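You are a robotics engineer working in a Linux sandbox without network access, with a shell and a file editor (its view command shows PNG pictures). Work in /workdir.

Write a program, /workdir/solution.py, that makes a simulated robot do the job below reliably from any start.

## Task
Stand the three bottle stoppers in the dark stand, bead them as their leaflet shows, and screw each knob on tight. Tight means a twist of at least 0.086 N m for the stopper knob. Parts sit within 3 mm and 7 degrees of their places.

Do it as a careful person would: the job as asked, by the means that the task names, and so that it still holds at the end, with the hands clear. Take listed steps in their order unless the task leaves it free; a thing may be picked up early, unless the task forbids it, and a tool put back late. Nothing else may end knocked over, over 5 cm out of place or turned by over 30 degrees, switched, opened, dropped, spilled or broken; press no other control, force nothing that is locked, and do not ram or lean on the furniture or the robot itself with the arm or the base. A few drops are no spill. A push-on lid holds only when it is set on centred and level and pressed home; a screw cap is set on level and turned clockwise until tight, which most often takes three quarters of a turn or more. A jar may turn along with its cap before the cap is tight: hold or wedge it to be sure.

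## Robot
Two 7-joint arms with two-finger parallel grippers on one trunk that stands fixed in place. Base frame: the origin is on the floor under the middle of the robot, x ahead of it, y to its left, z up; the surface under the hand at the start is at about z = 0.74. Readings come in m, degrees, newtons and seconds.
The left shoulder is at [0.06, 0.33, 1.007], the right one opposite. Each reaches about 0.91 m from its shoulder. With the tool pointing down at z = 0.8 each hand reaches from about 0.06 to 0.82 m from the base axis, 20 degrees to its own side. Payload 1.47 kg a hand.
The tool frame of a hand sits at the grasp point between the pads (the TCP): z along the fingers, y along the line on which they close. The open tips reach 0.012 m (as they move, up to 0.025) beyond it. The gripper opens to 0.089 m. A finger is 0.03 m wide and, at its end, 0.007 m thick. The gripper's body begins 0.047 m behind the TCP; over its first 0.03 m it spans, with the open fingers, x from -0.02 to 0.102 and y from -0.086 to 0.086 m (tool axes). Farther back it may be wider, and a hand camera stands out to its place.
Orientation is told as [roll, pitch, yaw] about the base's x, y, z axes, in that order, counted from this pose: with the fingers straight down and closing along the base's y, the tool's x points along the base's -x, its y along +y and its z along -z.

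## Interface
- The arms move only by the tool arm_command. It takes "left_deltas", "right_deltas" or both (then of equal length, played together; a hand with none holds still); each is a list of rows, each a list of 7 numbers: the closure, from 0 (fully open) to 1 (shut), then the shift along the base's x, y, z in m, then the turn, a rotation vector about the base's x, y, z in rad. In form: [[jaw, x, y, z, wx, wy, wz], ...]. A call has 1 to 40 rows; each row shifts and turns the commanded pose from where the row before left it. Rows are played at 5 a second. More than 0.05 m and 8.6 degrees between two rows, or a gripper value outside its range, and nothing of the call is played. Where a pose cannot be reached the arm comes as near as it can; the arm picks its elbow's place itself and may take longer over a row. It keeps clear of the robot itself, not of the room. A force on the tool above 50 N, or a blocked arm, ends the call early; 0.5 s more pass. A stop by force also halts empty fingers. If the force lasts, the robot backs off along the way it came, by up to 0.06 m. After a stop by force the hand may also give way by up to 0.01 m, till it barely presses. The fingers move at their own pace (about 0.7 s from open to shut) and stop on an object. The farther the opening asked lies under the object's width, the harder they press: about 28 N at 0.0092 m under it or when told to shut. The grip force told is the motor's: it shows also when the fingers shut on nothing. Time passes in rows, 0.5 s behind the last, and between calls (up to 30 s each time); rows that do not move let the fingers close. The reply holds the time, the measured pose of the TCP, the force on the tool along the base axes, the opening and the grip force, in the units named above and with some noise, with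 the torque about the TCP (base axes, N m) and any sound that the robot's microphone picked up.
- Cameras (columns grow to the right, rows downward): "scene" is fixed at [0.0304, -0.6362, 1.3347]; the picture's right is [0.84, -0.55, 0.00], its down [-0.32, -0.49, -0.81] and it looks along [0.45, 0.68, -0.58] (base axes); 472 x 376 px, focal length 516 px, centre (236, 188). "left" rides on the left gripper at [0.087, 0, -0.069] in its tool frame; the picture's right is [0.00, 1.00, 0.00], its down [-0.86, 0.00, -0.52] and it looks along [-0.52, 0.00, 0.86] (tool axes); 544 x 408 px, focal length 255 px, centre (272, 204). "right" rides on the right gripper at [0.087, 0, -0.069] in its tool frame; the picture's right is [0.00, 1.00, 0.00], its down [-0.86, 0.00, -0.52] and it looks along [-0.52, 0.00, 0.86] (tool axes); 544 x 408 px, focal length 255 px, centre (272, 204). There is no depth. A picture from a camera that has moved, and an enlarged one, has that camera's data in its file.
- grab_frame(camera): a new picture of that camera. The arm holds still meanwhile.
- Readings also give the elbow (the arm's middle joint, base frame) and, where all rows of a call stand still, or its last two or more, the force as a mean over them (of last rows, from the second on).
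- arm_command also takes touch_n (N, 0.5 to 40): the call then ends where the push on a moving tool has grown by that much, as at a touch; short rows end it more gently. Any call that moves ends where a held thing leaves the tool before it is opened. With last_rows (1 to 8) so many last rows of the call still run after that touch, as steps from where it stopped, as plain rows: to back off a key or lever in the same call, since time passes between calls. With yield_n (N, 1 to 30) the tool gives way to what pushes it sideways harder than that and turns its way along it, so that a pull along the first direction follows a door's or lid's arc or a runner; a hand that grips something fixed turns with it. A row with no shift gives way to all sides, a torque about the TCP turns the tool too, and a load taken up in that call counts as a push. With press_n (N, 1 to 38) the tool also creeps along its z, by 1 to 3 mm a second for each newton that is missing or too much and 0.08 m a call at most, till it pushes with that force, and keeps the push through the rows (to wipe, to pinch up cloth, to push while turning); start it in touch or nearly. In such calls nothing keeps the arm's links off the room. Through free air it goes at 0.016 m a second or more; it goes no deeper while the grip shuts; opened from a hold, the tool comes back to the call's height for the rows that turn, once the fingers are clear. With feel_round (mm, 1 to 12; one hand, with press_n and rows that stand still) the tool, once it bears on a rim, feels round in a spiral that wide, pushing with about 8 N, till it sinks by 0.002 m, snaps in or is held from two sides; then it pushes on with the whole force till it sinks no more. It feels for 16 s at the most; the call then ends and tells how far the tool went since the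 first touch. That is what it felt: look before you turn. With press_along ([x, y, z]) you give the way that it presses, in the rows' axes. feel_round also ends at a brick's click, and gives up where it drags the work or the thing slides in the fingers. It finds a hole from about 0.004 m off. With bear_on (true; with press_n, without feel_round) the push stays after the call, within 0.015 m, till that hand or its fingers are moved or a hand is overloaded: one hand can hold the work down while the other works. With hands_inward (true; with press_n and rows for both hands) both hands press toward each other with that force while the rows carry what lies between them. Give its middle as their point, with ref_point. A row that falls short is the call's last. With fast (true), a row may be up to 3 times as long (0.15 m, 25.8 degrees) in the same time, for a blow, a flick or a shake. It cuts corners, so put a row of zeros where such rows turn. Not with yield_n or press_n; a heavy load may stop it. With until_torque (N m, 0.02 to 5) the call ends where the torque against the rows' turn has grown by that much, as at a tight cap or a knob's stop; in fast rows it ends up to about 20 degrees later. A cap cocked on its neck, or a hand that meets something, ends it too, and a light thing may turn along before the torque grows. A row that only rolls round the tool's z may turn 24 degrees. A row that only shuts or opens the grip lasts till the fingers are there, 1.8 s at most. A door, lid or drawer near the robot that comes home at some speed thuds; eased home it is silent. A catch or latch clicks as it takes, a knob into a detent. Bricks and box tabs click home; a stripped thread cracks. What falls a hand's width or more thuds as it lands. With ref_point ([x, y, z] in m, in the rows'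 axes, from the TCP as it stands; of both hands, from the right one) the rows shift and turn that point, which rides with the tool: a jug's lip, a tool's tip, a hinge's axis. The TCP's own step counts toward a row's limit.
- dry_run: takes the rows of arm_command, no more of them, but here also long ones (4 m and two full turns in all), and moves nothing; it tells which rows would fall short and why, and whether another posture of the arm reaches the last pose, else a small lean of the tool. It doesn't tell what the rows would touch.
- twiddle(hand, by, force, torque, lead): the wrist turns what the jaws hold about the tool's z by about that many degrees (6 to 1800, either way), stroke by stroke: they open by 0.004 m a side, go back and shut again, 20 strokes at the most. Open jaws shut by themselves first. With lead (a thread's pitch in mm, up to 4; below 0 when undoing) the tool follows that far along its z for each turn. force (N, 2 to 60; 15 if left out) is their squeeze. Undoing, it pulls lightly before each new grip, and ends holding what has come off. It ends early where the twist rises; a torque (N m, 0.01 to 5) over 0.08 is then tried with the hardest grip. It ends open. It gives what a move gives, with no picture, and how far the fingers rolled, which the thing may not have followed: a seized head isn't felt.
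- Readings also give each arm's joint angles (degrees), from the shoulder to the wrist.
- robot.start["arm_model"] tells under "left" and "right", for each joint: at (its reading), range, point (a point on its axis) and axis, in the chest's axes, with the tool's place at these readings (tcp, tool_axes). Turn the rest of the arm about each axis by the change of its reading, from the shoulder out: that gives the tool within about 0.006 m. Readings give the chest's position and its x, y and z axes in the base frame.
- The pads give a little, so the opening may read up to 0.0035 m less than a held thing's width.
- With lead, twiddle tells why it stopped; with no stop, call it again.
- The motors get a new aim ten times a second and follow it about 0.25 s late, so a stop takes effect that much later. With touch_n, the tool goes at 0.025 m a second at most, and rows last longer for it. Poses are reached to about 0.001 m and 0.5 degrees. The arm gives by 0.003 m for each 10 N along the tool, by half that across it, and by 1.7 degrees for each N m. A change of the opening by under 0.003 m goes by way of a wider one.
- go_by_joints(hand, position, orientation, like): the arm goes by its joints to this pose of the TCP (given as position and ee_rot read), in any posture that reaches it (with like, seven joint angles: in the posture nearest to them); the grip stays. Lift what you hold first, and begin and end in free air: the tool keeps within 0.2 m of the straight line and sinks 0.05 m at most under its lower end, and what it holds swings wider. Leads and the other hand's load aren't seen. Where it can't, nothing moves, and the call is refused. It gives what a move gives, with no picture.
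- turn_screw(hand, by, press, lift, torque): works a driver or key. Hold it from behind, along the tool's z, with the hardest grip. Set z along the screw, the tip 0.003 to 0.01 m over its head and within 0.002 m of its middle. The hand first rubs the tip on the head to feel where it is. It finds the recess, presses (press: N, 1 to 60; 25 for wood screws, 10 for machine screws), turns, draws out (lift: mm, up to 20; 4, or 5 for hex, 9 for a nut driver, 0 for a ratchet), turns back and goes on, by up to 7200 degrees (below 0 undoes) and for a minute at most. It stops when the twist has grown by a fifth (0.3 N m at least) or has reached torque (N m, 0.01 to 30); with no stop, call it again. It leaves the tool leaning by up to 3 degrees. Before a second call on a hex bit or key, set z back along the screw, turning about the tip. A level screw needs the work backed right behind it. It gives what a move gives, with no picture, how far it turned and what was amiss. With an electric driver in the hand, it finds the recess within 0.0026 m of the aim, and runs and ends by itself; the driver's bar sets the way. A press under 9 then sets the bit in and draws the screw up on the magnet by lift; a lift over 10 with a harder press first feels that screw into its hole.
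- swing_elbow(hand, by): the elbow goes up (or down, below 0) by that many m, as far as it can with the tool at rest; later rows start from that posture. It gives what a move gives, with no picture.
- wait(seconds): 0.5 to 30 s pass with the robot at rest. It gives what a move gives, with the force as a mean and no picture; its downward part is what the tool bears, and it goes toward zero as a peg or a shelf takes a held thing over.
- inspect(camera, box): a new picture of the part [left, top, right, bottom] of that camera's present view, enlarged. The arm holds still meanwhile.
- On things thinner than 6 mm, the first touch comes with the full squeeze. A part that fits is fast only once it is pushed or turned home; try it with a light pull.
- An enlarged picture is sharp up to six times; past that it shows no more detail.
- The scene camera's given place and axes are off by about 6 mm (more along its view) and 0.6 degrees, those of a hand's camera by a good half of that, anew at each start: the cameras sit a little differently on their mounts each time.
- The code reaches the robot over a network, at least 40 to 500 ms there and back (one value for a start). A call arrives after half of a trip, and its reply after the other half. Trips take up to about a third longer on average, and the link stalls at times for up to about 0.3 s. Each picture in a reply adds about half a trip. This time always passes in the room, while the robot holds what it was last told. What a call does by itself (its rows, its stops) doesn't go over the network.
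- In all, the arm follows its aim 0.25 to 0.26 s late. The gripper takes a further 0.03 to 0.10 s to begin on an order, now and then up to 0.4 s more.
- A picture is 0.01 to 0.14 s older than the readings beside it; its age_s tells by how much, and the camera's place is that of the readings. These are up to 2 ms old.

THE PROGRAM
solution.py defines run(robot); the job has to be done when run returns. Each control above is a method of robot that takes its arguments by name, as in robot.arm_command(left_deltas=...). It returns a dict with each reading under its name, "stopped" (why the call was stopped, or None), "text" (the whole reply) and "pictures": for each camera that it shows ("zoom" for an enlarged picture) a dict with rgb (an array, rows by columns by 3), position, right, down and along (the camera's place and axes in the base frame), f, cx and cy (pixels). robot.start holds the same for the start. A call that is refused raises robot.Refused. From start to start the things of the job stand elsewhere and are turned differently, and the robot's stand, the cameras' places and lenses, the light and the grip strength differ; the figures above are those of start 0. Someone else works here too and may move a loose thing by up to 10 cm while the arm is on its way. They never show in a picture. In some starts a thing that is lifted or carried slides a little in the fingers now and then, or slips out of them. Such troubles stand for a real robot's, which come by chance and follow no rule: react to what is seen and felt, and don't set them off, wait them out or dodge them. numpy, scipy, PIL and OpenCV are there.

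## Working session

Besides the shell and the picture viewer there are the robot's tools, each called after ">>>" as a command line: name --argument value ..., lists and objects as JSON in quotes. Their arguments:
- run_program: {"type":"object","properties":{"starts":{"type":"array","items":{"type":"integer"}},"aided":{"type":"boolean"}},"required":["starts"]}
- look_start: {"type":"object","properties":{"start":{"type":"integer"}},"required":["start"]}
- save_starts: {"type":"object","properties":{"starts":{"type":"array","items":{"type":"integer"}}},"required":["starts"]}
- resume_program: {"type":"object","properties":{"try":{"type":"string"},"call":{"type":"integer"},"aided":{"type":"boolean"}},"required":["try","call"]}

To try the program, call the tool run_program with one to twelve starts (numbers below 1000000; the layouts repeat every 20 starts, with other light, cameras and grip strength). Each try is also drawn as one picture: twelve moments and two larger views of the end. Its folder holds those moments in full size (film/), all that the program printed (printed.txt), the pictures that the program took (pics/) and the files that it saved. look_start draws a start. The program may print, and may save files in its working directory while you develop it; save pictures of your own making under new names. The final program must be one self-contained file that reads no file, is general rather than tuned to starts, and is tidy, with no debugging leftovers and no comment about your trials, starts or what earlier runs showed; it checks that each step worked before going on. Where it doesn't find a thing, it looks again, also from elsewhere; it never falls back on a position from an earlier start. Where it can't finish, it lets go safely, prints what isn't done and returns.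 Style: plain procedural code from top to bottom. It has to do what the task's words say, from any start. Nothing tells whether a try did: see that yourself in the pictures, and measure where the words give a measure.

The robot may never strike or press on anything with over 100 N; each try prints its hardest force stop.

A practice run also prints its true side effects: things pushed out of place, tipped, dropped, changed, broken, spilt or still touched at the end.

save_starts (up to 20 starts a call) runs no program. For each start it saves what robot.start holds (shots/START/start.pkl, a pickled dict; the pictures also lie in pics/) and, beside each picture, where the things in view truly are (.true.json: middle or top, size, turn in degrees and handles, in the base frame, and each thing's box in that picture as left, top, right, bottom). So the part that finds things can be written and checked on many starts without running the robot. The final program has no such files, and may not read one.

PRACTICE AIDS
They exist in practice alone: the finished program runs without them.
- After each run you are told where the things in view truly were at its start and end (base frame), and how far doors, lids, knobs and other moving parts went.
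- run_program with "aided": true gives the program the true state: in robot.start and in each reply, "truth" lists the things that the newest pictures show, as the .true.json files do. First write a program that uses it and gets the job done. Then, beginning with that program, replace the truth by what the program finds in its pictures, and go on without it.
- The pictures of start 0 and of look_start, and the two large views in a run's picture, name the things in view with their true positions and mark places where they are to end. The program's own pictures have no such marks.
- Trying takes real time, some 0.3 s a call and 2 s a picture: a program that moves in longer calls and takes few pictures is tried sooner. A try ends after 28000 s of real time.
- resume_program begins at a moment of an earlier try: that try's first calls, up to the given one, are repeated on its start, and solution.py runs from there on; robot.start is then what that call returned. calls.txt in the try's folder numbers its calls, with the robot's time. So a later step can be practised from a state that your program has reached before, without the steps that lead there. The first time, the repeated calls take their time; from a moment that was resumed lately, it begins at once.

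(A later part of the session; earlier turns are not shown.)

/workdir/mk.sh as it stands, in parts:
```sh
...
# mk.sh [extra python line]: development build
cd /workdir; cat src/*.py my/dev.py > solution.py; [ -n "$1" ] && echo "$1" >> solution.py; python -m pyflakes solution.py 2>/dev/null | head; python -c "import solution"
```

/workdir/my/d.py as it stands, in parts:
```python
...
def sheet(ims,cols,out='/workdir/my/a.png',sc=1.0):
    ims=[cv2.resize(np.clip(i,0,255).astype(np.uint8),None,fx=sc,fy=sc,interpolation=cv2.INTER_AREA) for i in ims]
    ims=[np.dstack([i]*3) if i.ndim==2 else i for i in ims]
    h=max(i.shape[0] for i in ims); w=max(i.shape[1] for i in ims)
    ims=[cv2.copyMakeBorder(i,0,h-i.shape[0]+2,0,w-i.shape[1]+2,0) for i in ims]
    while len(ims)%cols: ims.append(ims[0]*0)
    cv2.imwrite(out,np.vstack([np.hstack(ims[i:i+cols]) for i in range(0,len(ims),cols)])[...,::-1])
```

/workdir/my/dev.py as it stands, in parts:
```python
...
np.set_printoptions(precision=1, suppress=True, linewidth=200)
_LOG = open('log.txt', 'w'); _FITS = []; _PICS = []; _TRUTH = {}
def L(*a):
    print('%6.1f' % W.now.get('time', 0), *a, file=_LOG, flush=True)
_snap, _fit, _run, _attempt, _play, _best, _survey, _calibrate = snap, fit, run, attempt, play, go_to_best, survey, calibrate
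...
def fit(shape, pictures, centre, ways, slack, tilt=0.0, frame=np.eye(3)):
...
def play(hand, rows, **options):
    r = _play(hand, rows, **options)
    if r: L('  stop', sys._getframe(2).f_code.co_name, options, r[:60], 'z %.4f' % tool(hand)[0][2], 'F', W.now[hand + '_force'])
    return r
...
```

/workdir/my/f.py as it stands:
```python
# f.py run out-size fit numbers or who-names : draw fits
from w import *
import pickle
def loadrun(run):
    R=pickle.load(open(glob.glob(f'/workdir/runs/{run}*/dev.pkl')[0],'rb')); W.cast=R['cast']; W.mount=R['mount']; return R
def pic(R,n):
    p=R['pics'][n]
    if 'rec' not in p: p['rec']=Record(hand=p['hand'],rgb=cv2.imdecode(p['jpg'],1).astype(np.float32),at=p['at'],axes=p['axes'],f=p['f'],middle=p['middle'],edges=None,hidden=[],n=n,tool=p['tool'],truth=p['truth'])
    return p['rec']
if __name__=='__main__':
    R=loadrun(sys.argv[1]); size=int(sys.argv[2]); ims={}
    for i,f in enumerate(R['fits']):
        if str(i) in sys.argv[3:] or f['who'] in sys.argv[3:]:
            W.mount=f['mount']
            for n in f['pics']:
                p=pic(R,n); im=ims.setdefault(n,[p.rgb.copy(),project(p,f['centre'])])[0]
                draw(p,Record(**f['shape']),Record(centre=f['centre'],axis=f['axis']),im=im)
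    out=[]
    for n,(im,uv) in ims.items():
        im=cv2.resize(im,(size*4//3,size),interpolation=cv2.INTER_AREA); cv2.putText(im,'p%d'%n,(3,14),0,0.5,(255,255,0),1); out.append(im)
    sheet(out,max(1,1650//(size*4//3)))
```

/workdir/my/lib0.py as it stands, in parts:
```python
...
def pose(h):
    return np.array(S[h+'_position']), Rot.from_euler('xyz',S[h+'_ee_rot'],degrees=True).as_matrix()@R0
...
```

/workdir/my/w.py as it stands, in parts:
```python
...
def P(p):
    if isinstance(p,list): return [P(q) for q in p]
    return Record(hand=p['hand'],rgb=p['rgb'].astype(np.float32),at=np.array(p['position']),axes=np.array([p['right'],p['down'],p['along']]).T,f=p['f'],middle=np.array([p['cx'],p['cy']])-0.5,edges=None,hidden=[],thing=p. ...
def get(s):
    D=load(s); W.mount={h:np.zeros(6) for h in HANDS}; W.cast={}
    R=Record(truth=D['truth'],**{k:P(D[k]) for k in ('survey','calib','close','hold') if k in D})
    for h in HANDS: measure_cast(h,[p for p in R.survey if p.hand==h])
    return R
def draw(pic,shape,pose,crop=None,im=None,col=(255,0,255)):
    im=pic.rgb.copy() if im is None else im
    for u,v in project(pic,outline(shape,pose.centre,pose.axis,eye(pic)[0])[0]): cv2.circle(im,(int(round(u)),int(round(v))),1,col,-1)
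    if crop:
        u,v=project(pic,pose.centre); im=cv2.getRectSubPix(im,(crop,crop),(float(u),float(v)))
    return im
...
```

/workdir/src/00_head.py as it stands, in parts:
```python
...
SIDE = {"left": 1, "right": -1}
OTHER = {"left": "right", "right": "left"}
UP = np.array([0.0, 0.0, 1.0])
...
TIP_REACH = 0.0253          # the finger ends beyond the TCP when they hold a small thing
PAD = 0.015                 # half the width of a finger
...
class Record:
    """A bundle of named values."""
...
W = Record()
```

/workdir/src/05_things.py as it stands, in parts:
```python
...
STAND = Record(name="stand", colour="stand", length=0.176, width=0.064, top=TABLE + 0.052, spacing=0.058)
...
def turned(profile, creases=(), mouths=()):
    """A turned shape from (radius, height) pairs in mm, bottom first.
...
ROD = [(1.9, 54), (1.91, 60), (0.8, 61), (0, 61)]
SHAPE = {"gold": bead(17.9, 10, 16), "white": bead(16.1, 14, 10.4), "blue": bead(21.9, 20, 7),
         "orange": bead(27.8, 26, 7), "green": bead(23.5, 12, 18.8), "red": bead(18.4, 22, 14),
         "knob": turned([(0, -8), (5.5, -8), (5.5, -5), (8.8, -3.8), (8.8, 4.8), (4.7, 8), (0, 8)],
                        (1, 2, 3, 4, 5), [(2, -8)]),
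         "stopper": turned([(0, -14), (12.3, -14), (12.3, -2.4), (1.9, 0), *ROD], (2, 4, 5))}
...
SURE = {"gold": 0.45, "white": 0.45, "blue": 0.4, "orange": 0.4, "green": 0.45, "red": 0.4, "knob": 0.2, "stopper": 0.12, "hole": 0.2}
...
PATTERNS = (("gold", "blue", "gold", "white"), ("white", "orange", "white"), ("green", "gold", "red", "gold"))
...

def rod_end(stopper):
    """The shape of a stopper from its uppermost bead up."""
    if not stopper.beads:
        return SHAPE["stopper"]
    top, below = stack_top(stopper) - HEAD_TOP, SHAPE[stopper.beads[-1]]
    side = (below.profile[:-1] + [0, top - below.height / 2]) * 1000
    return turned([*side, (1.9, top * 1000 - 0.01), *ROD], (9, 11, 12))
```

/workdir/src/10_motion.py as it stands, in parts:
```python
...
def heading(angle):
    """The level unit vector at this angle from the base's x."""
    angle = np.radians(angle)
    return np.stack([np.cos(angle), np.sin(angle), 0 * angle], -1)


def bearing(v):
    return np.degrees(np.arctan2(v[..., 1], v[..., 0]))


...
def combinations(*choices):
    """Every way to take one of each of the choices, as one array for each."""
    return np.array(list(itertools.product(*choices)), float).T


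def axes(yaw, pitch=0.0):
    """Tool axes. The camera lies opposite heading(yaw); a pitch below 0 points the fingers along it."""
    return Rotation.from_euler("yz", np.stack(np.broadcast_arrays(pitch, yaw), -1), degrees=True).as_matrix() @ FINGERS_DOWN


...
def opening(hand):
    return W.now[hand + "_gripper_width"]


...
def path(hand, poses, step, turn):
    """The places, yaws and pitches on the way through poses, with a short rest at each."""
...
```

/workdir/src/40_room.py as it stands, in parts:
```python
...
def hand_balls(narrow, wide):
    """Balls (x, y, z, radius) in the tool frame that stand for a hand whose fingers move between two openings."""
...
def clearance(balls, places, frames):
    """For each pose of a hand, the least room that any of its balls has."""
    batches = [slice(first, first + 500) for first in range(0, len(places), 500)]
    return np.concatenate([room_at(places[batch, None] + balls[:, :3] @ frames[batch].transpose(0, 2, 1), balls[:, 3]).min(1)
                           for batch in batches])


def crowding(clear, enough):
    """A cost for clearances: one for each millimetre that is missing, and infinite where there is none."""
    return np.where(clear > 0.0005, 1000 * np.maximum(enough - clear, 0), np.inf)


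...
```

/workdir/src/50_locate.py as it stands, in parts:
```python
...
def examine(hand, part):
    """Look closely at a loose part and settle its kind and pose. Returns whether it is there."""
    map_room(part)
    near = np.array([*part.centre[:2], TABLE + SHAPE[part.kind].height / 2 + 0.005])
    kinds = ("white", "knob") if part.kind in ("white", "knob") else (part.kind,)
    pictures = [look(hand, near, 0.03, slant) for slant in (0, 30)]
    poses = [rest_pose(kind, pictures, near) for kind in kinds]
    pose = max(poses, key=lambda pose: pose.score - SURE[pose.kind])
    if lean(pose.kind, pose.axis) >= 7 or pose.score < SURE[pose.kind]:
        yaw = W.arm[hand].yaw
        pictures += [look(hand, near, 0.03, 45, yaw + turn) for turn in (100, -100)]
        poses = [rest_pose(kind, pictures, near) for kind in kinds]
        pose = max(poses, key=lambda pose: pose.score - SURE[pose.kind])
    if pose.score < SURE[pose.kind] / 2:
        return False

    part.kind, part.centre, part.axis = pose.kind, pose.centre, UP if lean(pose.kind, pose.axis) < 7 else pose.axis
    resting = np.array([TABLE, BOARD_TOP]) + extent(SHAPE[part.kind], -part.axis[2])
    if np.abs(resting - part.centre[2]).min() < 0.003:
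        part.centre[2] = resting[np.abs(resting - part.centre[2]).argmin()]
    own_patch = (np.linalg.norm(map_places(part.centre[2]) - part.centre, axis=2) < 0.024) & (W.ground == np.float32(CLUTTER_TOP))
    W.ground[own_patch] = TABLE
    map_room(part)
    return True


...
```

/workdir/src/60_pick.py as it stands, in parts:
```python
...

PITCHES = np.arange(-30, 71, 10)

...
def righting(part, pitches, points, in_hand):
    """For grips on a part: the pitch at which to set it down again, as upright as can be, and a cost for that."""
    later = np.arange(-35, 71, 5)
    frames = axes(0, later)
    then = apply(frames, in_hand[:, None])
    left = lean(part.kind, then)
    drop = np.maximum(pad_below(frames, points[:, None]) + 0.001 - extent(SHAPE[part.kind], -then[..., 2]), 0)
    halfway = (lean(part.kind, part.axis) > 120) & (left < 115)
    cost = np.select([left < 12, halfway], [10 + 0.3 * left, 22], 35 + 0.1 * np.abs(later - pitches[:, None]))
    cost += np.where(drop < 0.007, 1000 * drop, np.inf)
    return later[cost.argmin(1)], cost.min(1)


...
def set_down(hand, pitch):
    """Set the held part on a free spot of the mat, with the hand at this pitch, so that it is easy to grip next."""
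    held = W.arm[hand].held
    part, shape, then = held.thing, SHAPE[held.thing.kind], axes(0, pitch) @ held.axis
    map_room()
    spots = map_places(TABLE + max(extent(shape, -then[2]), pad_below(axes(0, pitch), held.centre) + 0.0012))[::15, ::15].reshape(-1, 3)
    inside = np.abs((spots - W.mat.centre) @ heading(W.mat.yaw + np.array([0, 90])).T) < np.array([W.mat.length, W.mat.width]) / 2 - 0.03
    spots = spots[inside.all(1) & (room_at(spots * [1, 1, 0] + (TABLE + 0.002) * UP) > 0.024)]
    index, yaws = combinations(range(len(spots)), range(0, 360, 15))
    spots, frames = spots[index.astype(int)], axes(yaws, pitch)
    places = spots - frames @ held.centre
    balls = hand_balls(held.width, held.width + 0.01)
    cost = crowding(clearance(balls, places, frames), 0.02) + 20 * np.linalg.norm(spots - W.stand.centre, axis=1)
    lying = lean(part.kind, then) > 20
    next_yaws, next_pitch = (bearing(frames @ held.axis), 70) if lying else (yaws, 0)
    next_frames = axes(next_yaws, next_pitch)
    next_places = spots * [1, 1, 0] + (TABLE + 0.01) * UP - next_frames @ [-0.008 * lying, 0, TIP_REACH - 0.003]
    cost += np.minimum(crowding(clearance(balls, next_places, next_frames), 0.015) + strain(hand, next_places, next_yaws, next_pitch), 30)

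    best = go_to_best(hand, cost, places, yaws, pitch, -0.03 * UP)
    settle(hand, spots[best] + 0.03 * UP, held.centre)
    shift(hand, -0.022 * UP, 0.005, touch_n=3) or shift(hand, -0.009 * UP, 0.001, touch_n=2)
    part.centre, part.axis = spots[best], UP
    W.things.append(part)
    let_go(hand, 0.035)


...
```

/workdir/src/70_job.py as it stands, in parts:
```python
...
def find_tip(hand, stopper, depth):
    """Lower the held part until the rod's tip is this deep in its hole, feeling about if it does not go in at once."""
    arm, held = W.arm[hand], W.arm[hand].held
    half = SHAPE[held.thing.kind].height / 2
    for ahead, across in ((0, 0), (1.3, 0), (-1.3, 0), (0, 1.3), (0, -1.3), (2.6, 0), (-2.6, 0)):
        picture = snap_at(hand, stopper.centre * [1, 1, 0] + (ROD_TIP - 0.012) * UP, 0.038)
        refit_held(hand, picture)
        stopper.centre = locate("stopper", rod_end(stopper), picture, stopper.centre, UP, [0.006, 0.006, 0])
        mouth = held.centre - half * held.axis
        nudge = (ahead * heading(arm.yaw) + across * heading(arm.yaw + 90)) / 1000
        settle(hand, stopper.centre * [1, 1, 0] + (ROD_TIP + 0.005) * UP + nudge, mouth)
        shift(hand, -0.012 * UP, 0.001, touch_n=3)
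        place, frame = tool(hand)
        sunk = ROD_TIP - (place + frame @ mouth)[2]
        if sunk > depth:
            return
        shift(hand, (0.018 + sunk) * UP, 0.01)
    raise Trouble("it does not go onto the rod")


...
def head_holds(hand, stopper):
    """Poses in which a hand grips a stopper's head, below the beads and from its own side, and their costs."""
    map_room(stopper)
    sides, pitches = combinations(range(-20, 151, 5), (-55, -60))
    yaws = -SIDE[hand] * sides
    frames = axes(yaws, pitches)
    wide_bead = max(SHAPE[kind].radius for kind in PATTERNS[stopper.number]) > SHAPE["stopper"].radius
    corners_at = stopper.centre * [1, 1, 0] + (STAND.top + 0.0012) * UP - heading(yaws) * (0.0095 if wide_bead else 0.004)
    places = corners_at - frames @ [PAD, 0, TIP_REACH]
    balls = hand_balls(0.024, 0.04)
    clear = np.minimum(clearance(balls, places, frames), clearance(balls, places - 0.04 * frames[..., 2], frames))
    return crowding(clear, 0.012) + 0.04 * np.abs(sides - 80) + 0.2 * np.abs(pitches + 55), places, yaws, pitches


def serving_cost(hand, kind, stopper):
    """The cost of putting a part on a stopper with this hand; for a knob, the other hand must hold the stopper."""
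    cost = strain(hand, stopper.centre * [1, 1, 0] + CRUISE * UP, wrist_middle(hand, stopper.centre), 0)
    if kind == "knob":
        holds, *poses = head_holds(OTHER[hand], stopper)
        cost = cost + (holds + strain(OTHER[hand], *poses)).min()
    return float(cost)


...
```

```bash
cd /workdir; sed -n '/== knob on stopper 1/,$p' runs/022_start120/log.txt | cut -c1-210 | sed 's/stopped in //; s/: the torque grew by the amount//' | head -90
```

```text
 760.4 == knob on stopper 1 MB 399
 773.3   fit#117 rest_pose white p84 0.19 moved [-0. -0.  2.] lean 73 err [ 0.4 -0.   1.6]
 773.3   fit#119 rest_pose knob p84 0.46 moved [ 0. -0. -0.] lean 2 err [ 0.4  0.5 -0.9]
 784.8   at fetch right [573. -64. 798.] yaw -119 pitch 0 cost 5.9 off [ 0.6  0.3 -0.7] J [  3  36  29 100 -23  49 -18]
 785.6   fit#120 grip knob p85 0.43 moved [0.4 0.1 0. ] lean 0 err [0.7 0.5 0. ]
 808.2   fit#121 find_stopper rod p86 0.35 moved [1.4 0.4 0. ] lean 0 err [1.2 0.2 0. ]
 812.9   at hold_head left [394.  82. 843.] yaw 275 pitch -55 cost 0.2 off [ 1.4 -0.1 -0.3] J [  9   1   8 150  90  49  35]
 822.0   stop hold_head {'touch_n': 1.5} row 11 (left hand): the force on the tool changed z 0.8182 F [0.0, -0.7, -0.3]
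 829.0   at over_rod right [399.  33. 912.] yaw 0 pitch 0 cost 0.2 off [ 0.4 -0.3  0.6] J [  39    8    8  116   -2   55 -132]
 829.0   fit#122 refit_held knob p87 0.29 moved [-0.5  0.7  0.8] lean 0 err [-0.9  0.5  0.4]
 829.0   fit#123 find_tip rod p87 0.43 moved [ 0.4 -0.3  0. ] lean 0 err [ 0.6 -0.1  0. ]
 835.2   stop find_tip {'touch_n': 3} row 7 (right hand): the force on the tool changed z 0.8933 F [-0.1, -0.1, -0.4]
 836.4   fit#124 refit_held knob p88 0.28 moved [-0.1  0.4  0.1] lean 1 err [-1.   1.4  0.3]
 836.4   fit#125 find_tip rod p88 0.44 moved [-0.   0.2  0. ] lean 0 err [0.6 0.1 0. ]
 843.1   stop find_tip {'touch_n': 3} row 9 (right hand): the force on the tool changed z 0.8933 F [-0.4, -0.3, 0.5]
 844.2   fit#126 refit_held knob p89 0.27 moved [ 0.2 -0.3 -0.3] lean 1 err [-0.4  0.8 -0. ]
 844.2   fit#127 find_tip rod p89 0.44 moved [ 0.2 -0.2  0. ] lean 0 err [ 0.7 -0.1  0. ]
 851.3   stop find_tip {'touch_n': 3} row 12 (right hand): the force on the tool change z 0.8902 F [0.2, 1.3, 0.5]
 860.3   stop start_thread {'touch_n': 3} row 4 (right hand): the force on the tool changed z 0.8902 F [-1.1, -0.6, -1.6]
 873.1   fit#128 find_knob knob p91 0.39 moved [-0.7  0.9  2.2] lean 0 err [ 0.1 -0.1  0.2]
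 960.4   stop tighten {'until_torque': 0.07} row 12 (right hand): the torque grew by the amoun z 0.8885 F [-0.8, -0.8, -0.3]
 973.1   stop tighten {'until_torque': 0.14} row 6 (right hand) z 0.8887 F [0.2, -0.1, 1.1]
 980.0   stop tighten {'until_torque': 0.14} row 2 (right hand) z 0.8888 F [1.0, 0.4, 0.2]
 992.1   fit#129 find_knob knob p93 0.38 moved [-0.7  1.5 -2.4] lean 0 err [ 0.1  0.4 -0.4]
1005.8 == knob on stopper 2 MB 399
1012.8   fit#131 rest_pose white p95 0.23 moved [0.  0.  0.1] lean 68
1012.8   fit#133 rest_pose knob p95 0.39 moved [-0.  -0.  -0.1] lean 2
1024.2   at fetch right [ 225. -124.  798.] yaw -180 pitch 0 cost 10.1 off [-0.1  0.2  0.8] J [ -4 -41  67 166  54  47  13]
1024.9   fit#134 grip knob p96 0.33 moved [0.6 0.1 0. ] lean 0
1047.2   fit#135 find_stopper rod p97 0.25 moved [1.1 0.9 0. ] lean 0 err [0.7 1.8 0. ]
1053.9   at hold_head left [335. -23. 843.] yaw 0 pitch -55 cost 4.2 off [ 0.  -0.7 -0.7] J [ 30   9  41 143 -89  56 -37]
1063.0   stop hold_head {'touch_n': 1.5} row 10 (left hand): the force on the tool changed z 0.8180 F [-0.2, -0.9, 0.3]
1070.3   at over_rod right [390. -23. 911.] yaw 0 pitch 0 cost 0.2 off [ 0.1 -1.6 -0. ] J [  42    0    1  127    0   53 -137]
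1070.3   fit#136 refit_held knob p98 0.32 moved [0.4 0.5 0.5] lean 0
1070.3   fit#137 find_tip rod p98 0.46 moved [-0.4  1.   0. ] lean 0 err [0.3 0.8 0. ]
1077.1   stop find_tip {'touch_n': 3} row 10 (right hand): the force on the tool change z 0.8897 F [-0.6, -0.2, -0.2]
1086.3   stop start_thread {'touch_n': 3} row 6 (right hand): the force on the tool changed z 0.8902 F [-0.3, -0.5, -2.3]
1099.2   fit#138 find_knob knob p100 0.44 moved [1.1 0.1 2. ] lean 0
1192.7   stop tighten {'until_torque': 0.07} row 12 (right hand): the torque grew by the amoun z 0.8883 F [0.5, -0.9, 0.5]
1205.4   stop tighten {'until_torque': 0.14} row 9 (right hand) z 0.8891 F [1.0, 0.7, 0.3]
1219.1   stop tighten {'until_torque': 0.14} row 22 (left hand): the held thing left the tool; z 0.8900 F [0.0, -1.2, 0.6]
1237.6   stop tighten {'until_torque': 0.07} row 6 (right hand) z 0.8894 F [0.4, -0.6, 0.7]
1273.9   stop tighten {'until_torque': 0.07} row 4 (right hand) z 0.8893 F [0.5, -0.9, -0.3]
1311.5   stop tighten {'until_torque': 0.07} row 3 (right hand) z 0.8893 F [0.6, -1.2, 0.8]
1331.4   stop tighten {'until_torque': 0.14} row 40 (right hand): the torque grew by the amoun z 0.8891 F [-0.3, -2.6, 1.5]
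1332.4 !!  knob on stopper 2 the knob does not get tight ['tighten']
1376.0 survey stand [390. -45.] 79 holder [483. -12.] kn0.50(239,-16) wh0.27(246,396) go0.18(441,362)
1411.0   fit#139 find_stopper rod p109 0.01 moved [ 2.8 -2.1  0. ] lean 0 err [3.8 0.9 0. ]
1411.0 !!  knob on stopper 2 the stopper is not where it should be ['hold_head', 'find_stopper', 'locate']
1440.8 survey stand [391. -44.] 79 holder [483. -12.] kn0.50(239,-16) wh0.28(246,396) go0.18(441,362)
1475.9   fit#140 find_stopper rod p118 0.03 moved [ 0.2 -1.1  0. ] lean 0 err [2.2 2.9 0. ]
1475.9 !!  knob on stopper 2 the stopper is not where it should be ['hold_head', 'find_stopper', 'locate']
1505.9 survey stand [391. -45.] 78 holder [483. -12.] kn0.57(238,-16) wh0.26(246,396) go0.15(441,361)
1541.1   fit#141 find_stopper rod p127 0.04 moved [ 3.2 -2.   0. ] lean 0 err [5.2 1.  0. ]
1541.1 !!  knob on stopper 2 the stopper is not where it should be ['hold_head', 'find_stopper', 'locate']
1570.7 survey stand [392. -44.] 78 holder [483. -12.] kn0.46(240,-16) wh0.28(246,396) go0.13(441,363) wh0.13(119,-303)
1598.8   fit#142 find_stopper rod p136 0.02 moved [ 2.1 -3.3  0. ] lean 0 err [5.1 0.7 0. ]
1598.8 !!  knob on stopper 2 the stopper is not where it should be ['hold_head', 'find_stopper', 'locate']
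1598.8 == letting go MB 415
```

```bash
cd /workdir && for s in 123 128 137; do echo "--- $s"; sed -n '/== knob on stopper 1/,$p' runs/022_start$s/log.txt | grep -E "stop |at hold|!!|find_knob|survey" | cut -c1-170 | sed 's/stopped in //; s/: the torque grew by the amount*//; s/: the force on the tool changed*//' | head -24; done; head -3 runs/022_start120/calls.txt; grep -n -A3 -B8 "held thing left" runs/022_start120/calls.txt | cut -c1-200 | head -30
```

```text
--- 123
1241.8   at hold_head left [367.  81. 843.] yaw 269 pitch -55 cost 0.4 off [ 0.  -0.4  1.2] J [  9  -1   9 153  86  52  35]
1254.8   stop hold_head {'touch_n': 1.5} row 11 (left hand) z 0.8182 F [-0.2, -0.5, 0.1]
1269.3   stop find_tip {'touch_n': 3} row 14 (right hand) z 0.8897 F [1.4, -0.2, 1.4]
1278.2   stop start_thread {'touch_n': 3} row 4 (right hand) z 0.8896 F [-0.7, -0.9, -0.5]
1290.4   fit#150 find_knob knob p137 0.37 moved [ 1.  -2.2  2.3] lean 0 err [ 0.7 -0.5  0.3]
1383.5   stop tighten {'until_torque': 0.07} row 2 (right hand) z 0.8889 F [-0.3, 0.8, 0.4]
1393.0   stop tighten {'until_torque': 0.14} row 8 (right hand) z 0.8886 F [-0.7, 0.6, 0.6]
1401.9   stop tighten {'until_torque': 0.14} row 3 (right hand) z 0.8882 F [-0.5, -0.5, -1.1]
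1411.6   stop tighten {'until_torque': 0.14} row 2 (right hand) z 0.8899 F [-1.7, 1.2, -0.6]
1419.0   stop tighten {'until_torque': 0.14} row 2 (right hand) z 0.8886 F [-0.9, 0.6, -0.6]
1423.7   stop tighten {'until_torque': 0.14} row 2 (right hand) z 0.8887 F [-0.5, -0.3, -0.6]
1428.5   stop tighten {'until_torque': 0.14} row 3 (right hand) z 0.8890 F [-0.2, 0.0, 0.3]
1437.5   stop tighten {'until_torque': 0.14} row 3 (right hand) z 0.8888 F [-0.9, 0.3, 0.2]
1444.3   stop tighten {'until_torque': 0.14} row 3 (right hand) z 0.8888 F [-0.7, 0.0, 0.8]
1445.5 !!  knob on stopper 1 the knob does not get tight ['tighten']
1483.9 survey stand [415.   0.] 145 holder [616. -28.] kn0.64(597,186) kn0.57(675,141) wh0.28(347,393) go0.19(538,371)
1514.7   at hold_head left [368.  84. 839.] yaw 275 pitch -60 cost 1.2 off [ 1.6  0.2 -0.5] J [  7   1   8 155  94  55  28]
1524.8   stop hold_head {'touch_n': 1.5} row 11 (left hand) z 0.8169 F [-0.9, 0.3, 1.2]
1538.2   fit#152 find_knob knob p148 0.31 moved [ 0.2  1.3 -1.3] lean 0 err [ 0.1 -0.5  0.7]
1552.0   stop tighten {'until_torque': 0.07} row 2 (right hand) z 0.8887 F [-1.7, 0.1, 0.2]
1562.0   stop tighten {'until_torque': 0.14} row 3 (right hand) z 0.8892 F [0.7, 0.6, 0.0]
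1570.7   stop tighten {'until_torque': 0.14} row 3 (right hand) z 0.8890 F [0.0, 0.0, 0.2]
1576.4   stop tighten {'until_torque': 0.14} row 3 (right hand) z 0.8889 F [-0.1, 0.2, 0.5]
1581.1   stop tighten {'until_torque': 0.14} row 3 (right hand) z 0.8890 F [0.0, 0.4, -0.2]
--- 128
1154.9   at hold_head right [402. 129. 843.] yaw -15 pitch -55 cost 3.8 off [ 0.3  1.2 -0.4] J [ 38  38  40 107 -84  79 -44]
1166.6   stop hold_head {'touch_n': 1.5} row 12 (right hand) z 0.8182 F [0.3, -0.4, 0.3]
1179.9   stop find_tip {'touch_n': 3} row 12 (left hand) z 0.8927 F [-0.1, -1.5, -0.3]
1189.6 !!  knob on stopper 1 the thread did not catch ['start_thread']
1234.3 survey stand [451.  59.] 89 holder [566.  68.] kn0.69(374,7) kn0.41(603,-97) wh0.28(294,446) go0.15(497,410)
1323.7   at hold_head left [440. 166. 843.] yaw 279 pitch -55 cost 0.0 off [-0.1  0.1 -0. ] J [  2   4  -1 147  80  55  37]
1333.1   stop hold_head {'touch_n': 1.5} row 11 (left hand) z 0.8184 F [-1.0, -0.8, -0.2]
1348.2   stop find_tip {'touch_n': 3} row 12 (right hand) z 0.8905 F [0.1, 1.5, -0.4]
1357.6   stop start_thread {'touch_n': 3} row 5 (right hand) z 0.8910 F [-0.1, 0.0, -1.6]
1369.7   fit#175 find_knob knob p141 0.33 moved [ 0.2 -0.3  2.5] lean 0
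1467.4   stop tighten {'until_torque': 0.07} row 2 (right hand) z 0.8880 F [0.2, -0.1, -0.1]
1482.8   stop tighten {'until_torque': 0.14} row 6 (right hand) z 0.8903 F [-0.1, 0.2, -0.5]
1494.1   stop tighten {'until_torque': 0.14} row 6 (right hand) z 0.8886 F [-0.7, -0.5, -0.9]
1504.6   stop tighten {'until_torque': 0.14} row 6 (right hand) z 0.8888 F [-0.2, 0.3, -0.1]
1515.8   stop tighten {'until_torque': 0.14} row 7 (right hand) z 0.8887 F [0.3, 0.6, -1.0]
1526.8   stop tighten {'until_torque': 0.14} row 7 (right hand) z 0.8888 F [0.2, -0.2, -0.2]
1534.7   stop tighten {'until_torque': 0.14} row 7 (right hand) z 0.8889 F [-0.2, 0.7, -0.1]
1541.5   stop tighten {'until_torque': 0.14} row 8 (right hand) z 0.8886 F [0.1, 0.1, 0.4]
1546.8   stop tighten {'until_torque': 0.14} row 2 (right hand) z 0.8889 F [1.3, 0.5, 1.0]
1547.8 !!  knob on stopper 1 the knob does not get tight ['tighten']
1588.2 survey stand [450.  60.] 89 holder [567.  67.] kn0.63(374,7) kn0.42(603,-96) wh0.27(294,446) go0.13(498,411)
1618.0   at hold_head left [442. 169. 839.] yaw 284 pitch -60 cost 1.2 off [-0.2  0.5 -0.5] J [  3   6  -4 149  88  58  30]
1631.7   stop hold_head {'touch_n': 1.5} row 10 (left hand) z 0.8170 F [-0.4, 0.5, 0.0]
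1644.7   fit#177 find_knob knob p152 0.38 moved [-0.7 -1.3 -1.9] lean 0
--- 137
1035.1   at hold_head right [406.  35. 843.] yaw -4 pitch -55 cost 3.4 off [ 2.1 -0.7  0.1] J [ 18  20  47 133 -94  62 -41]
1050.5   stop hold_head {'touch_n': 1.5} row 9 (right hand) z 0.8181 F [-0.4, 0.2, -0.3]
1064.8   stop find_tip {'touch_n': 3} row 9 (left hand)  z 0.8922 F [-0.9, 1.6, 0.3]
1074.7   stop find_tip {'touch_n': 3} row 10 (left hand) z 0.8915 F [-0.8, -0.7, 0.1]
1084.5   stop start_thread {'touch_n': 3} row 5 (left hand)  z 0.8915 F [-0.5, 0.8, -2.2]
1099.0   fit#135 find_knob knob p94 0.36 moved [-3.6 -2.8  3.9] lean 0
1223.5   stop tighten {'until_torque': 0.07} row 5 (left hand)  z 0.8878 F [1.3, -0.1, -1.0]
1243.0   stop tighten {'until_torque': 0.14} row 12 (left hand) z 0.8889 F [0.2, 1.4, 0.6]
1254.6   stop tighten {'until_torque': 0.14} row 3 (left hand)  z 0.8895 F [0.3, 1.8, 0.2]
1264.4   stop tighten {'until_torque': 0.14} row 3 (left hand)  z 0.8883 F [0.7, 1.0, -0.4]
1275.7   stop tighten {'until_torque': 0.14} row 3 (left hand)  z 0.8881 F [0.4, 1.5, 0.4]
1286.8   stop tighten {'until_torque': 0.14} row 4 (left hand)  z 0.8893 F [0.0, 1.1, -0.7]
1298.1   stop tighten {'until_torque': 0.14} row 4 (left hand)  z 0.8892 F [-0.2, 0.4, 0.5]
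1309.5   stop tighten {'until_torque': 0.14} row 4 (left hand)  z 0.8893 F [0.0, 1.3, -0.1]
1317.3   stop tighten {'until_torque': 0.14} row 4 (left hand)  z 0.8895 F [0.0, 0.8, -0.8]
1318.5 !!  knob on stopper 1 the knob does not get tight ['tighten']
1368.9 survey stand [458. -32.] 90 holder [598.  -3.] kn0.62(598,193) kn0.44(437,-256) go0.17(491,359)
1399.6   at hold_head left [455.  76. 843.] yaw 280 pitch -55 cost 0.0 off [ 0.9 -1.5  1.8] J [  8   8   9 141  91  46  39]
1411.4   stop hold_head {'touch_n': 1.5} row 9 (left hand)  z 0.8182 F [0.8, 0.2, 0.2]
1426.5   fit#137 find_knob knob p105 0.41 moved [ 0.1  1.8 -1.9] lean 0
1442.5   stop tighten {'until_torque': 0.07} row 2 (right hand) z 0.8885 F [-0.5, -0.4, 0.9]
1455.1   stop tighten {'until_torque': 0.14} row 4 (right hand) z 0.8882 F [-1.4, 0.2, -0.1]
1466.6   stop tighten {'until_torque': 0.14} row 5 (right hand) z 0.8890 F [0.4, -0.5, -0.2]
1478.1   stop tighten {'until_torque': 0.14} row 5 (right hand) z 0.8890 F [-0.6, 0.9, 0.4]
1 3.4 s go_by_joints
2 6.6 s go_by_joints
3 8.6 s arm_command
```

```bash
cd /workdir && python - <<'E'
import glob,os,re
for s in (120,137):
    d=f'runs/022_start{s}'
    T={int(l.split()[0]):float(l.split()[1]) for l in open(d+'/calls.txt') if l.split()[0].isdigit()}
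    fs=sorted((int(os.path.basename(f).split('_')[0]),os.path.getmtime(f)) for f in glob.glob(d+'/pics/*_zoom.png'))
    t0=fs[0][1]; last=-100; o=[]
    for n,m in fs:
        if n in T and T[n]>last+110: o.append('%d:%d'%(T[n],m-t0)); last=T[n]
    print(s,' '.join(o))
E
grep -E "!!|survey|SOUND" runs/022_start123/log.txt runs/022_start128/log.txt | grep -v "knob on" | cut -c10-230 | head -24
```

```text
120 10:0 126:0 247:0 375:0 485:0 604:0 716:0 830:0 944:0 1064:0 1485:0 1603:0
137 12:0 146:0 264:0 376:0 494:0 608:0 720:0 850:0 974:0 1087:0 1450:0 1770:0 2072:0 2371:0
start123/log.txt:  31.3 survey stand [413.   0.] 146 holder [616. -28.] wh0.81(656,270) wh0.75(554,-183) kn0.67(655,-168) kn0.67(598,191) gr0.64(338,-114) go0.64(399,111) bl0.61(613,137) go0.60(415,-274) wh0.59(547,18) re
start123/log.txt:  98.2 survey stand [414.  -1.] 147 holder [617. -28.] wh0.82(654,266) wh0.74(555,-182) go0.71(399,109) kn0.66(655,-167) wh0.65(548,17) gr0.65(339,-114) bl0.65(612,134) kn0.64(597,186) re0.59(393,-59) go0
start123/log.txt: 412.5 !!  green bead on stopper 3 no clear pose is in reach ['fetch', 'set_down', 'go_to_best', 'go_to_best']
start123/log.txt: 442.4 survey stand [415.  -1.] 146 holder [616. -28.] wh0.76(555,-182) wh0.68(548,17) kn0.65(597,186) bl0.64(612,134) kn0.63(655,-167) re0.58(393,-59) kn0.57(675,141) go0.57(546,81) go0.55(415,-273) or0.
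start123/log.txt: 815.6 !!  red bead on stopper 3 no clear pose is in reach ['fetch', 'set_down', 'go_to_best', 'go_to_best']
start123/log.txt: 846.0 survey stand [416.  -1.] 145 holder [616. -29.] kn0.64(655,-167) kn0.61(597,186) kn0.56(675,141) wh0.55(548,17) go0.29(508,181) wh0.28(346,393) go0.22(537,372)
start123/log.txt: 925.2 !!  red bead on stopper 3 no clear pose is in reach ['fetch', 'set_down', 'go_to_best', 'go_to_best']
start123/log.txt: 956.6 survey stand [416.  -1.] 144 holder [616. -28.] wh0.63(548,18) kn0.63(655,-167) kn0.61(597,186) kn0.56(675,141) go0.28(507,185) wh0.28(347,393) go0.15(537,371)
start123/log.txt:1483.9 survey stand [415.   0.] 145 holder [616. -28.] kn0.64(597,186) kn0.57(675,141) wh0.28(347,393) go0.19(538,371)
start123/log.txt:1704.0 survey stand [422.  -2.] 144 holder [616. -28.] kn0.64(597,186) kn0.58(675,141) wh0.28(347,393) go0.23(539,370)
start123/log.txt:1943.5 survey stand [426.  -3.] 144 holder [616. -29.] wh0.65(596,187) kn0.57(674,141) go0.30(539,373) wh0.28(346,393)
start123/log.txt:2182.0 survey stand [428.  -6.] 144 holder [616. -28.] kn0.61(596,187) kn0.55(675,141) wh0.27(347,393) go0.12(541,358)
start128/log.txt:  33.7 survey stand [453.  58.] 90 holder [567.  65.] kn0.70(554,312) bl0.63(512,-202) re0.62(368,103) or0.60(437,-201) go0.60(356,346) wh0.59(283,42) gr0.57(309,-96) go0.56(632,235) kn0.55(377,6) wh0.48(
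start128/log.txt: 101.2 survey stand [449.  59.] 89 holder [566.  65.] wh0.76(281,42) kn0.74(555,317) re0.70(368,104) wh0.69(329,28) kn0.66(374,7) gr0.66(305,-97) go0.65(357,350) go0.65(634,239) bl0.64(507,-201) or0.60(43
start128/log.txt: 316.2 !!  white bead on stopper 2 the white is not where it should be ['fetch', 'grip', 'locate']
start128/log.txt: 348.4 survey stand [449.  59.] 89 holder [566.  68.] wh0.76(369,76) wh0.74(328,28) kn0.72(555,317) re0.68(368,104) kn0.66(374,7) bl0.65(507,-201) gr0.64(306,-96) go0.64(634,239) or0.59(433,-201) go0.55(6
start128/log.txt: 939.4 !!  white bead on stopper 1 none was found ['fetch']
start128/log.txt: 981.5 survey stand [451.  59.] 89 holder [566.  68.] kn0.77(555,318) kn0.64(374,6) wh0.58(258,207) kn0.39(603,-96) go0.35(260,245) wh0.26(295,446) go0.15(490,412)
start128/log.txt:1234.3 survey stand [451.  59.] 89 holder [566.  68.] kn0.69(374,7) kn0.41(603,-97) wh0.28(294,446) go0.15(497,410)
start128/log.txt:1588.2 survey stand [450.  60.] 89 holder [567.  67.] kn0.63(374,7) kn0.42(603,-96) wh0.27(294,446) go0.13(498,411)
start128/log.txt:1810.9 survey stand [454.  58.] 86 holder [566.  68.] kn0.66(374,7) kn0.41(603,-96) wh0.18(295,445) go0.15(489,412)
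start128/log.txt:2039.9 survey stand [457.  58.] 85 holder [566.  68.] kn0.66(374,6) kn0.38(603,-96) wh0.26(295,446) go0.15(498,412)
```

```bash
cd /workdir && awk '$1>800 && $1<1235' runs/022_start128/log.txt | grep -v "at look" | cut -c1-150 | sed -n '1,60p' | grep -vE "check_on|over_rod"; grep -E "fit#.*knob" runs/022_start137/log.txt | sed -n '4,14p' | cut -c1-150
```

```text
 803.2 == white bead on stopper 1 MB 398
 817.3   fit#110 rest_pose white p87 0.20 moved [-0.4  0.3 -0.7] lean 68
 817.3   fit#112 rest_pose knob p87 0.40 moved [0. 0. 0.] lean 2
 835.5   fit#114 rest_pose white p89 0.26 moved [ 0.   0.2 -0.2] lean 63
 835.5   fit#116 rest_pose knob p89 0.43 moved [-0. -0.  0.] lean 3
 851.9   fit#118 rest_pose white p91 0.66 moved [-0.  0.  0.] lean 0 err [-0.9  0.6 -0.6]
 851.9   fit#120 rest_pose knob p91 0.44 moved [-0.   0.  -0.2] lean 167 err [-0.2 -0.7 -3.2]
 867.0   fit#122 rest_pose white p93 0.56 moved [-0. -0.  0.] lean 0 err [-0.8  0.7  0.1]
 867.0   fit#124 rest_pose knob p93 0.37 moved [ 0.  -0.  -0.1] lean 167 err [ 0.5 -0.4 -1.7]
 883.5   fit#126 rest_pose white p95 0.10 moved [-0.  0. -0.] lean 63
 883.5   fit#128 rest_pose knob p95 0.19 moved [-0.   0.   1.2] lean 28
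 897.5   fit#130 rest_pose white p97 0.08 moved [ 2.3 -2.2  1.7] lean 66
 897.5   fit#132 rest_pose knob p97 0.11 moved [-0.1  0.  -0. ] lean 8
 921.8   fit#134 rest_pose white p99 0.24 moved [-0.  -0.4 -1.6] lean 54 err [ 5.7 -5.  -9.8]
 921.8   fit#136 rest_pose knob p99 0.17 moved [-0.7 -1.8 -3. ] lean 122 err [ 4.5 -4.7 -7.4]
 939.4   fit#138 rest_pose white p101 0.08 moved [ 0. -0. -0.] lean 3 err [ 0.2 -0.3  1.6]
 939.4   fit#140 rest_pose knob p101 0.26 moved [0.4 0.  0.2] lean 85 err [-0.5  0.3 -0.5]
 939.4 !!  white bead on stopper 1 none was found ['fetch']
 981.5 survey stand [451.  59.] 89 holder [566.  68.] kn0.77(555,318) kn0.64(374,6) wh0.58(258,207) kn0.39(603,-96) go0.35(260,245) wh0.26(295,446) go
1004.7   fit#142 rest_pose white p111 0.17 moved [3.4 0.  4.8] lean 74
1004.7   fit#144 rest_pose knob p111 0.42 moved [ 0.   0.  -0.1] lean 2
1017.0   fit#146 rest_pose white p113 0.80 moved [ 0. -0. -0.] lean 0 err [-0.5  0.7  0.6]
1017.0   fit#148 rest_pose knob p113 0.40 moved [1.2 0.8 2.6] lean 165 err [1.2 0.4 2. ]
1029.1   at fetch left [261. 206. 799.] yaw 130 pitch 0 cost 7.4 off [-0.5 -0.2  0. ] J [ 34 -28  -3 175  -3  33 -16]
1030.0   fit#149 grip white p114 0.53 moved [-0.   0.1  0. ] lean 0 err [-0.5  0.8  0. ]
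1047.3   fit#150 refit_held white p115 0.51 moved [ 0.   0.9 -0.7] lean 0 err [-1.5  1.4 -1.1]
1047.3   fit#151 find_tip rod p115 0.28 moved [-3.9  0.5  0. ] lean 0 err [-0.5  1.5  0. ]
1061.4 == gold bead on stopper 3 MB 413
1068.2   fit#154 rest_pose gold p118 0.75 moved [-0. -0.  0.] lean 0 err [-1.3  1.  -0. ]
1077.1   at fetch left [259. 246. 799.] yaw 139 pitch 0 cost 8.0 off [-1.3  0.7  0.4] J [ 28 -35  -9 179  -8  37 -12]
1077.9   fit#155 grip gold p119 0.72 moved [-0.1  0.4  0. ] lean 0 err [-1.4  1.4  0. ]
1090.5   fit#156 refit_held gold p120 0.81 moved [ 0.2  1.1 -0.7] lean 0 err [-1.6  1.8 -1.4]
1090.5   fit#157 find_tip rod p120 0.15 moved [-2.7  1.   0. ] lean 0 err [-1.2  2.   0. ]
1104.3 == knob on stopper 1 MB 413
1112.1   fit#160 rest_pose white p123 0.15 moved [0.  0.  0.2] lean 62
1112.1   fit#162 rest_pose knob p123 0.49 moved [-0. -0.  0.] lean 1
1123.8   at fetch left [554. 318. 798.] yaw 150 pitch 0 cost 9.3 off [0.4 0.8 1.3] J [ 15  20 -14 122   8  39 -34]
1124.7   fit#163 grip knob p124 0.32 moved [0.3 0.  0. ] lean 0
1148.2   fit#164 find_stopper rod p125 0.37 moved [ 0.5 -1.1  0. ] lean 0 err [-0.   0.4  0. ]
1154.9   at hold_head right [402. 129. 843.] yaw -15 pitch -55 cost 3.8 off [ 0.3  1.2 -0.4] J [ 38  38  40 107 -84  79 -44]
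1166.6   stop hold_head {'touch_n': 1.5} stopped in row 12 (right hand): the force on the tool change z 0.8182 F [0.3, -0.4, 0.3]
1172.3   fit#165 refit_held knob p126 0.31 moved [-0.7  0.5 -2.7] lean 1
1172.3   fit#166 find_tip rod p126 0.46 moved [-0.7  1.5  0. ] lean 0 err [-1.8  0.9  0. ]
1179.9   stop find_tip {'touch_n': 3} stopped in row 12 (left hand): the force on the tool changed z 0.8927 F [-0.1, -1.5, -0.3]
1189.6 !!  knob on stopper 1 the thread did not catch ['start_thread']
1234.3 survey stand [451.  59.] 89 holder [566.  68.] kn0.69(374,7) kn0.41(603,-97) wh0.28(294,446) go0.15(497,410)
 986.4   fit#128 rest_pose knob p88 0.41 moved [ 0.  0. -0.] lean 1
1000.9   fit#129 grip knob p89 0.37 moved [-0.2  0.3  0. ] lean 0
1056.4   fit#131 refit_held knob p91 0.14 moved [-1.1 -1.  -0. ] lean 2
1066.2   fit#133 refit_held knob p92 0.23 moved [ 0.7 -1.4 -1.3] lean 2
1099.0   fit#135 find_knob knob p94 0.36 moved [-3.6 -2.8  3.9] lean 0
1426.5   fit#137 find_knob knob p105 0.41 moved [ 0.1  1.8 -1.9] lean 0
1744.2   fit#139 find_knob knob p116 0.33 moved [ 1.2  4.2 -2.8] lean 0 err [ 1.3 -0.7 14.2]
2039.2   fit#141 find_knob knob p127 0.28 moved [ 1.6 -2.6 -1.9] lean 0
2340.1   fit#143 find_knob knob p138 0.38 moved [ 0.5 -2.9 -2.1] lean 0 err [ 0.6 -1.3 14.9]
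```

```bash
cd /workdir && cat > my/ed.py <<'E'
def sub(p,old,new):
    p='/workdir/'+p; s=open(p).read(); assert s.count(old)==1,(p,old,s.count(old)); open(p,'w').write(s.replace(old,new))
def cut(p,a,b,new):
    p='/workdir/'+p; s=open(p).read(); i=s.index(a); j=s.index(b,i) if b else len(s); open(p,'w').write(s[:i]+new+s[j:])
E
cd my && python - <<'E'
from ed import *
p='src/60_pick.py'
sub(p,"PITCHES = np.arange(-30, 71, 10)","PITCHES = np.arange(-30, 61, 10)")
sub(p,"later = np.arange(-35, 71, 5)","later = np.arange(-35, 66, 5)")
sub(p,"(bearing(frames @ held.axis), 70)","(bearing(frames @ held.axis), 60)")
p='src/50_locate.py'
s=open('/workdir/'+p).read().replace("key=lambda pose: pose.score - SURE[pose.kind])","key=lambda pose: pose.score + 0.05 * (pose.kind == \"knob\"))"); open('/workdir/'+p,'w').write(s)
p='src/70_job.py'
sub(p,"[0.006, 0.006, 0])\n        mouth","[0.008, 0.008, 0])\n        mouth")
cut(p,"    sides, pitches = combinations(range(-20","def serving_cost",'''    sides, pitches = combinations(range(-20, 151, 5), (-55, -60, -65))
    yaws = -SIDE[hand] * sides
    frames = axes(yaws, pitches)

    # The lowest corners of the fingers rest on the stand, and their sloping ends reach a little past
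    # the middle of the head. Flatter fingers do that without meeting a bead that is wider than the head.
    wide_bead = max(SHAPE[kind].radius for kind in PATTERNS[stopper.number]) > SHAPE["stopper"].radius
    short = 0.0104 / np.tan(np.radians(-pitches)) - (0.0017 if wide_bead else 0.0035)
    places = stopper.centre * [1, 1, 0] + (STAND.top + 0.0012) * UP - heading(yaws) * short[:, None] - frames @ [PAD, 0, TIP_REACH]
    balls = hand_balls(0.024, 0.04)
    clear = np.minimum(clearance(balls, places, frames), clearance(balls, places - 0.04 * frames[..., 2], frames))
    cost = crowding(clear, 0.012) + 0.04 * np.abs(sides - 80) + (0.7 * (pitches + 65) if wide_bead else -0.2 * (pitches + 55))
    return cost, places, yaws, pitches


''')
cut('src/05_things.py','def rod_end',None,'''def beaded(stopper):
    """The shape of a stopper from its beads up."""
    if not stopper.beads:
        return SHAPE["stopper"]
    pairs, creases, top = [(0, 0)], [], 0
    for kind in stopper.beads:
        shape = SHAPE[kind]
        creases += [len(pairs), len(pairs) + 8]
        pairs += list(1000 * (shape.profile[1:-1] + [0, top + shape.height / 2]))
        top += shape.height
    return turned([*pairs, (1.9, 1000 * top), *ROD], creases + [len(pairs) + 1, len(pairs) + 2])
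''')
import os; os.system("cd /workdir; sed -i 's/rod_end(/beaded(/' src/*.py")
sub('my/dev.py',"print('%6.1f' % W.now.get('time', 0), *a","print('%6.1f' % W.now.get('time', 0), *a, *(['real %d' % (_time.time() - _T0)] if a[0] == '==' else [])")
sub('my/dev.py',"_LOG = open","_T0 = _time.time(); _LOG = open")
sub('my/dev.py',"'F', W.now[hand + '_force'])","'F', W.now[hand + '_force'], *(['T', W.now[hand + '_wrist_torque'][2], W.now[OTHER[hand] + '_wrist_torque'][2], 'open', opening(hand), opening(OTHER[hand])] if 'until_torque' in options else []))")
sub('my/dev.py',"r[:60]","r[11:30]")
E
cat > t1.py <<'E'
from f import *
for run in sys.argv[1:]:
    R=loadrun(run); o=[]
    for i,f in enumerate(R['fits']):
        if f['name']=='rod':
            W.mount=f['mount']; p=pic(R,f['pics'][0]); tr=p.truth
            st=min((np.array(t['centre']) for t in tr if 'bottle' in t['name']),key=lambda c:np.linalg.norm(c-f['centre']),default=None)
            prof=f['shape']['profile']; top=prof[9,1]; rad=prof[:,0].max()
            beads=next(list(P[:k]) for P in PATTERNS for k in range(1,len(P)+1) if abs(sum(SHAPE[b].height for b in P[:k])-top)<1e-4 and abs(SHAPE[P[k-1]].radius-rad)<1e-5)
            r=fit(beaded(Record(beads=beads)),[p],f['centre0'],[UP],[0.008,0.008,0])
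            o.append('%s%d %.2f/%.2f d%.1f'%(beads[0][:2],len(beads),f['score'],r.score,1000*np.linalg.norm(r.centre-f['centre'])))
    print(run,' | '.join(o))
E
python t1.py 022_start120 022_start137
```

```text
022_start120 go1 0.23/0.25 d0.0 | wh1 0.19/0.19 d0.0 | gr1 0.23/0.23 d0.0 | go2 0.21/0.18 d0.3 | wh2 0.37/0.28 d0.1 | gr2 0.33/0.26 d0.1 | go3 0.46/0.30 d0.1 | gr3 0.26/0.20 d0.2 | go4 0.35/0.17 d0.2 | go4 0.43/0.21 d0.1 | go4 0.44/0.22 d0.1 | go4 0.44/0.23 d0.1 | go4 0.25/0.05 d0.3 | go4 0.46/0.09 d0.0 | go4 0.01/0.05 d4.6 | go4 0.03/0.02 d10.0 | go4 0.04/0.03 d11.1 | go4 0.02/0.03 d7.1
022_start137 go1 0.26/0.25 d0.1 | wh1 0.16/0.16 d0.1 | gr1 0.22/0.21 d0.1 | gr1 0.23/0.22 d0.1 | go2 0.25/0.23 d0.3 | wh2 0.31/0.23 d0.1 | gr2 0.30/0.23 d0.1 | go3 0.36/0.30 d0.0 | gr3 0.22/0.20 d0.1 | go4 0.39/0.17 d0.7 | go4 0.50/0.21 d0.4 | go4 0.45/0.20 d0.5 | go4 0.13/0.17 d8.1 | go4 0.11/0.15 d4.4 | go4 0.16/0.14 d7.7 | go4 0.18/0.20 d2.6
```

```bash
cd /workdir/my && cat > t1.py <<'E'
from f import *
def stack(kinds,start,lift=0):
    pairs, creases, top = [], [], 0
    for n,kind in enumerate(kinds):
        shape = SHAPE[kind]
        if n>=start:
            if not pairs: pairs=[(0,top*1000)]
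            creases += [len(pairs)-1+c for c in shape.creases]
            pairs += list(1000 * (shape.profile[1:-1] + [0, top + shape.height / 2+lift*(kind=='knob')]))
        top += shape.height
    return turned([*pairs,(0,pairs[-1][1])],creases)
ims=[]
for run,k in (('022_start120',1),('022_start137',0),('022_start128',0),('022_start123',0)):
    R=loadrun(run); fs=[f for f in R['fits'] if f['name']=='rod' and f['who']=='find_stopper'][-4:]
    for f in fs:
        W.mount=f['mount']; p=pic(R,f['pics'][0])
        st=min((np.array(t['centre']) for t in p.truth if 'bottle' in t['name'] or 'bead' in t['name']),key=lambda c:np.linalg.norm((c-f['centre0'])[:2]))
        o=['old %.2f e%.1f'%(f['score'],1000*np.linalg.norm((f['centre']-st)[:2]))]
        P=list(PATTERNS[k])
        for sh in (stack(P+['knob'],len(P)),stack(P+['knob'],len(P)-1),stack(P+['knob'],1),stack(P,0)):
            r=fit(sh,[p],f['centre0'],[UP],[0.009,0.009,0]); o.append('%.2f e%.1f'%(r.score,1000*np.linalg.norm((r.centre-st)[:2])))
        print(run,' | '.join(o))
    ims.append(draw(p,stack(P+['knob'],1),r))
sheet(ims,4,sc=0.7)
E
python t1.py
```

```text
022_start120 old 0.01 e3.8 | 0.52 e0.5 | 0.36 e0.4 | 0.34 e0.5 | 0.21 e0.5
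022_start120 old 0.03 e2.9 | 0.41 e0.9 | 0.36 e0.7 | 0.32 e0.8 | 0.18 e0.9
022_start120 old 0.04 e5.2 | 0.51 e0.8 | 0.38 e0.6 | 0.32 e0.6 | 0.21 e0.6
022_start120 old 0.02 e5.1 | 0.52 e1.3 | 0.36 e1.0 | 0.33 e1.2 | 0.20 e1.0
022_start137 old 0.13 e6.9 | 0.44 e1.7 | 0.37 e1.8 | 0.26 e1.7 | 0.21 e1.9
022_start137 old 0.11 e5.0 | 0.27 e1.8 | 0.25 e1.8 | 0.25 e1.9 | 0.17 e1.8
022_start137 old 0.16 e7.1 | 0.35 e1.9 | 0.33 e1.8 | 0.25 e1.6 | 0.17 e1.7
022_start137 old 0.18 e0.7 | 0.37 e2.2 | 0.35 e2.2 | 0.26 e2.0 | 0.12 e7.8
022_start128 old 0.36 e2.3 | 0.12 e11.7 | 0.10 e11.7 | 0.07 e11.9 | 0.28 e2.2
022_start128 old 0.13 e7.0 | 0.49 e1.7 | 0.40 e1.7 | 0.31 e1.7 | 0.20 e2.1
022_start128 old 0.14 e6.9 | 0.40 e1.2 | 0.34 e1.5 | 0.27 e1.5 | 0.21 e1.6
022_start128 old 0.13 e6.4 | 0.42 e1.4 | 0.35 e1.6 | 0.27 e1.7 | 0.20 e1.9
022_start123 old 0.12 e7.1 | 0.52 e1.7 | 0.40 e1.7 | 0.29 e1.7 | 0.18 e1.6
022_start123 old 0.10 e5.0 | 0.53 e1.0 | 0.41 e1.0 | 0.29 e1.0 | 0.20 e1.3
022_start123 old 0.06 e7.0 | 0.46 e1.4 | 0.37 e1.4 | 0.27 e1.3 | 0.17 e1.0
022_start123 old 0.19 e16.3 | 0.52 e1.6 | 0.42 e1.6 | 0.29 e1.5 | 0.21 e1.5
```

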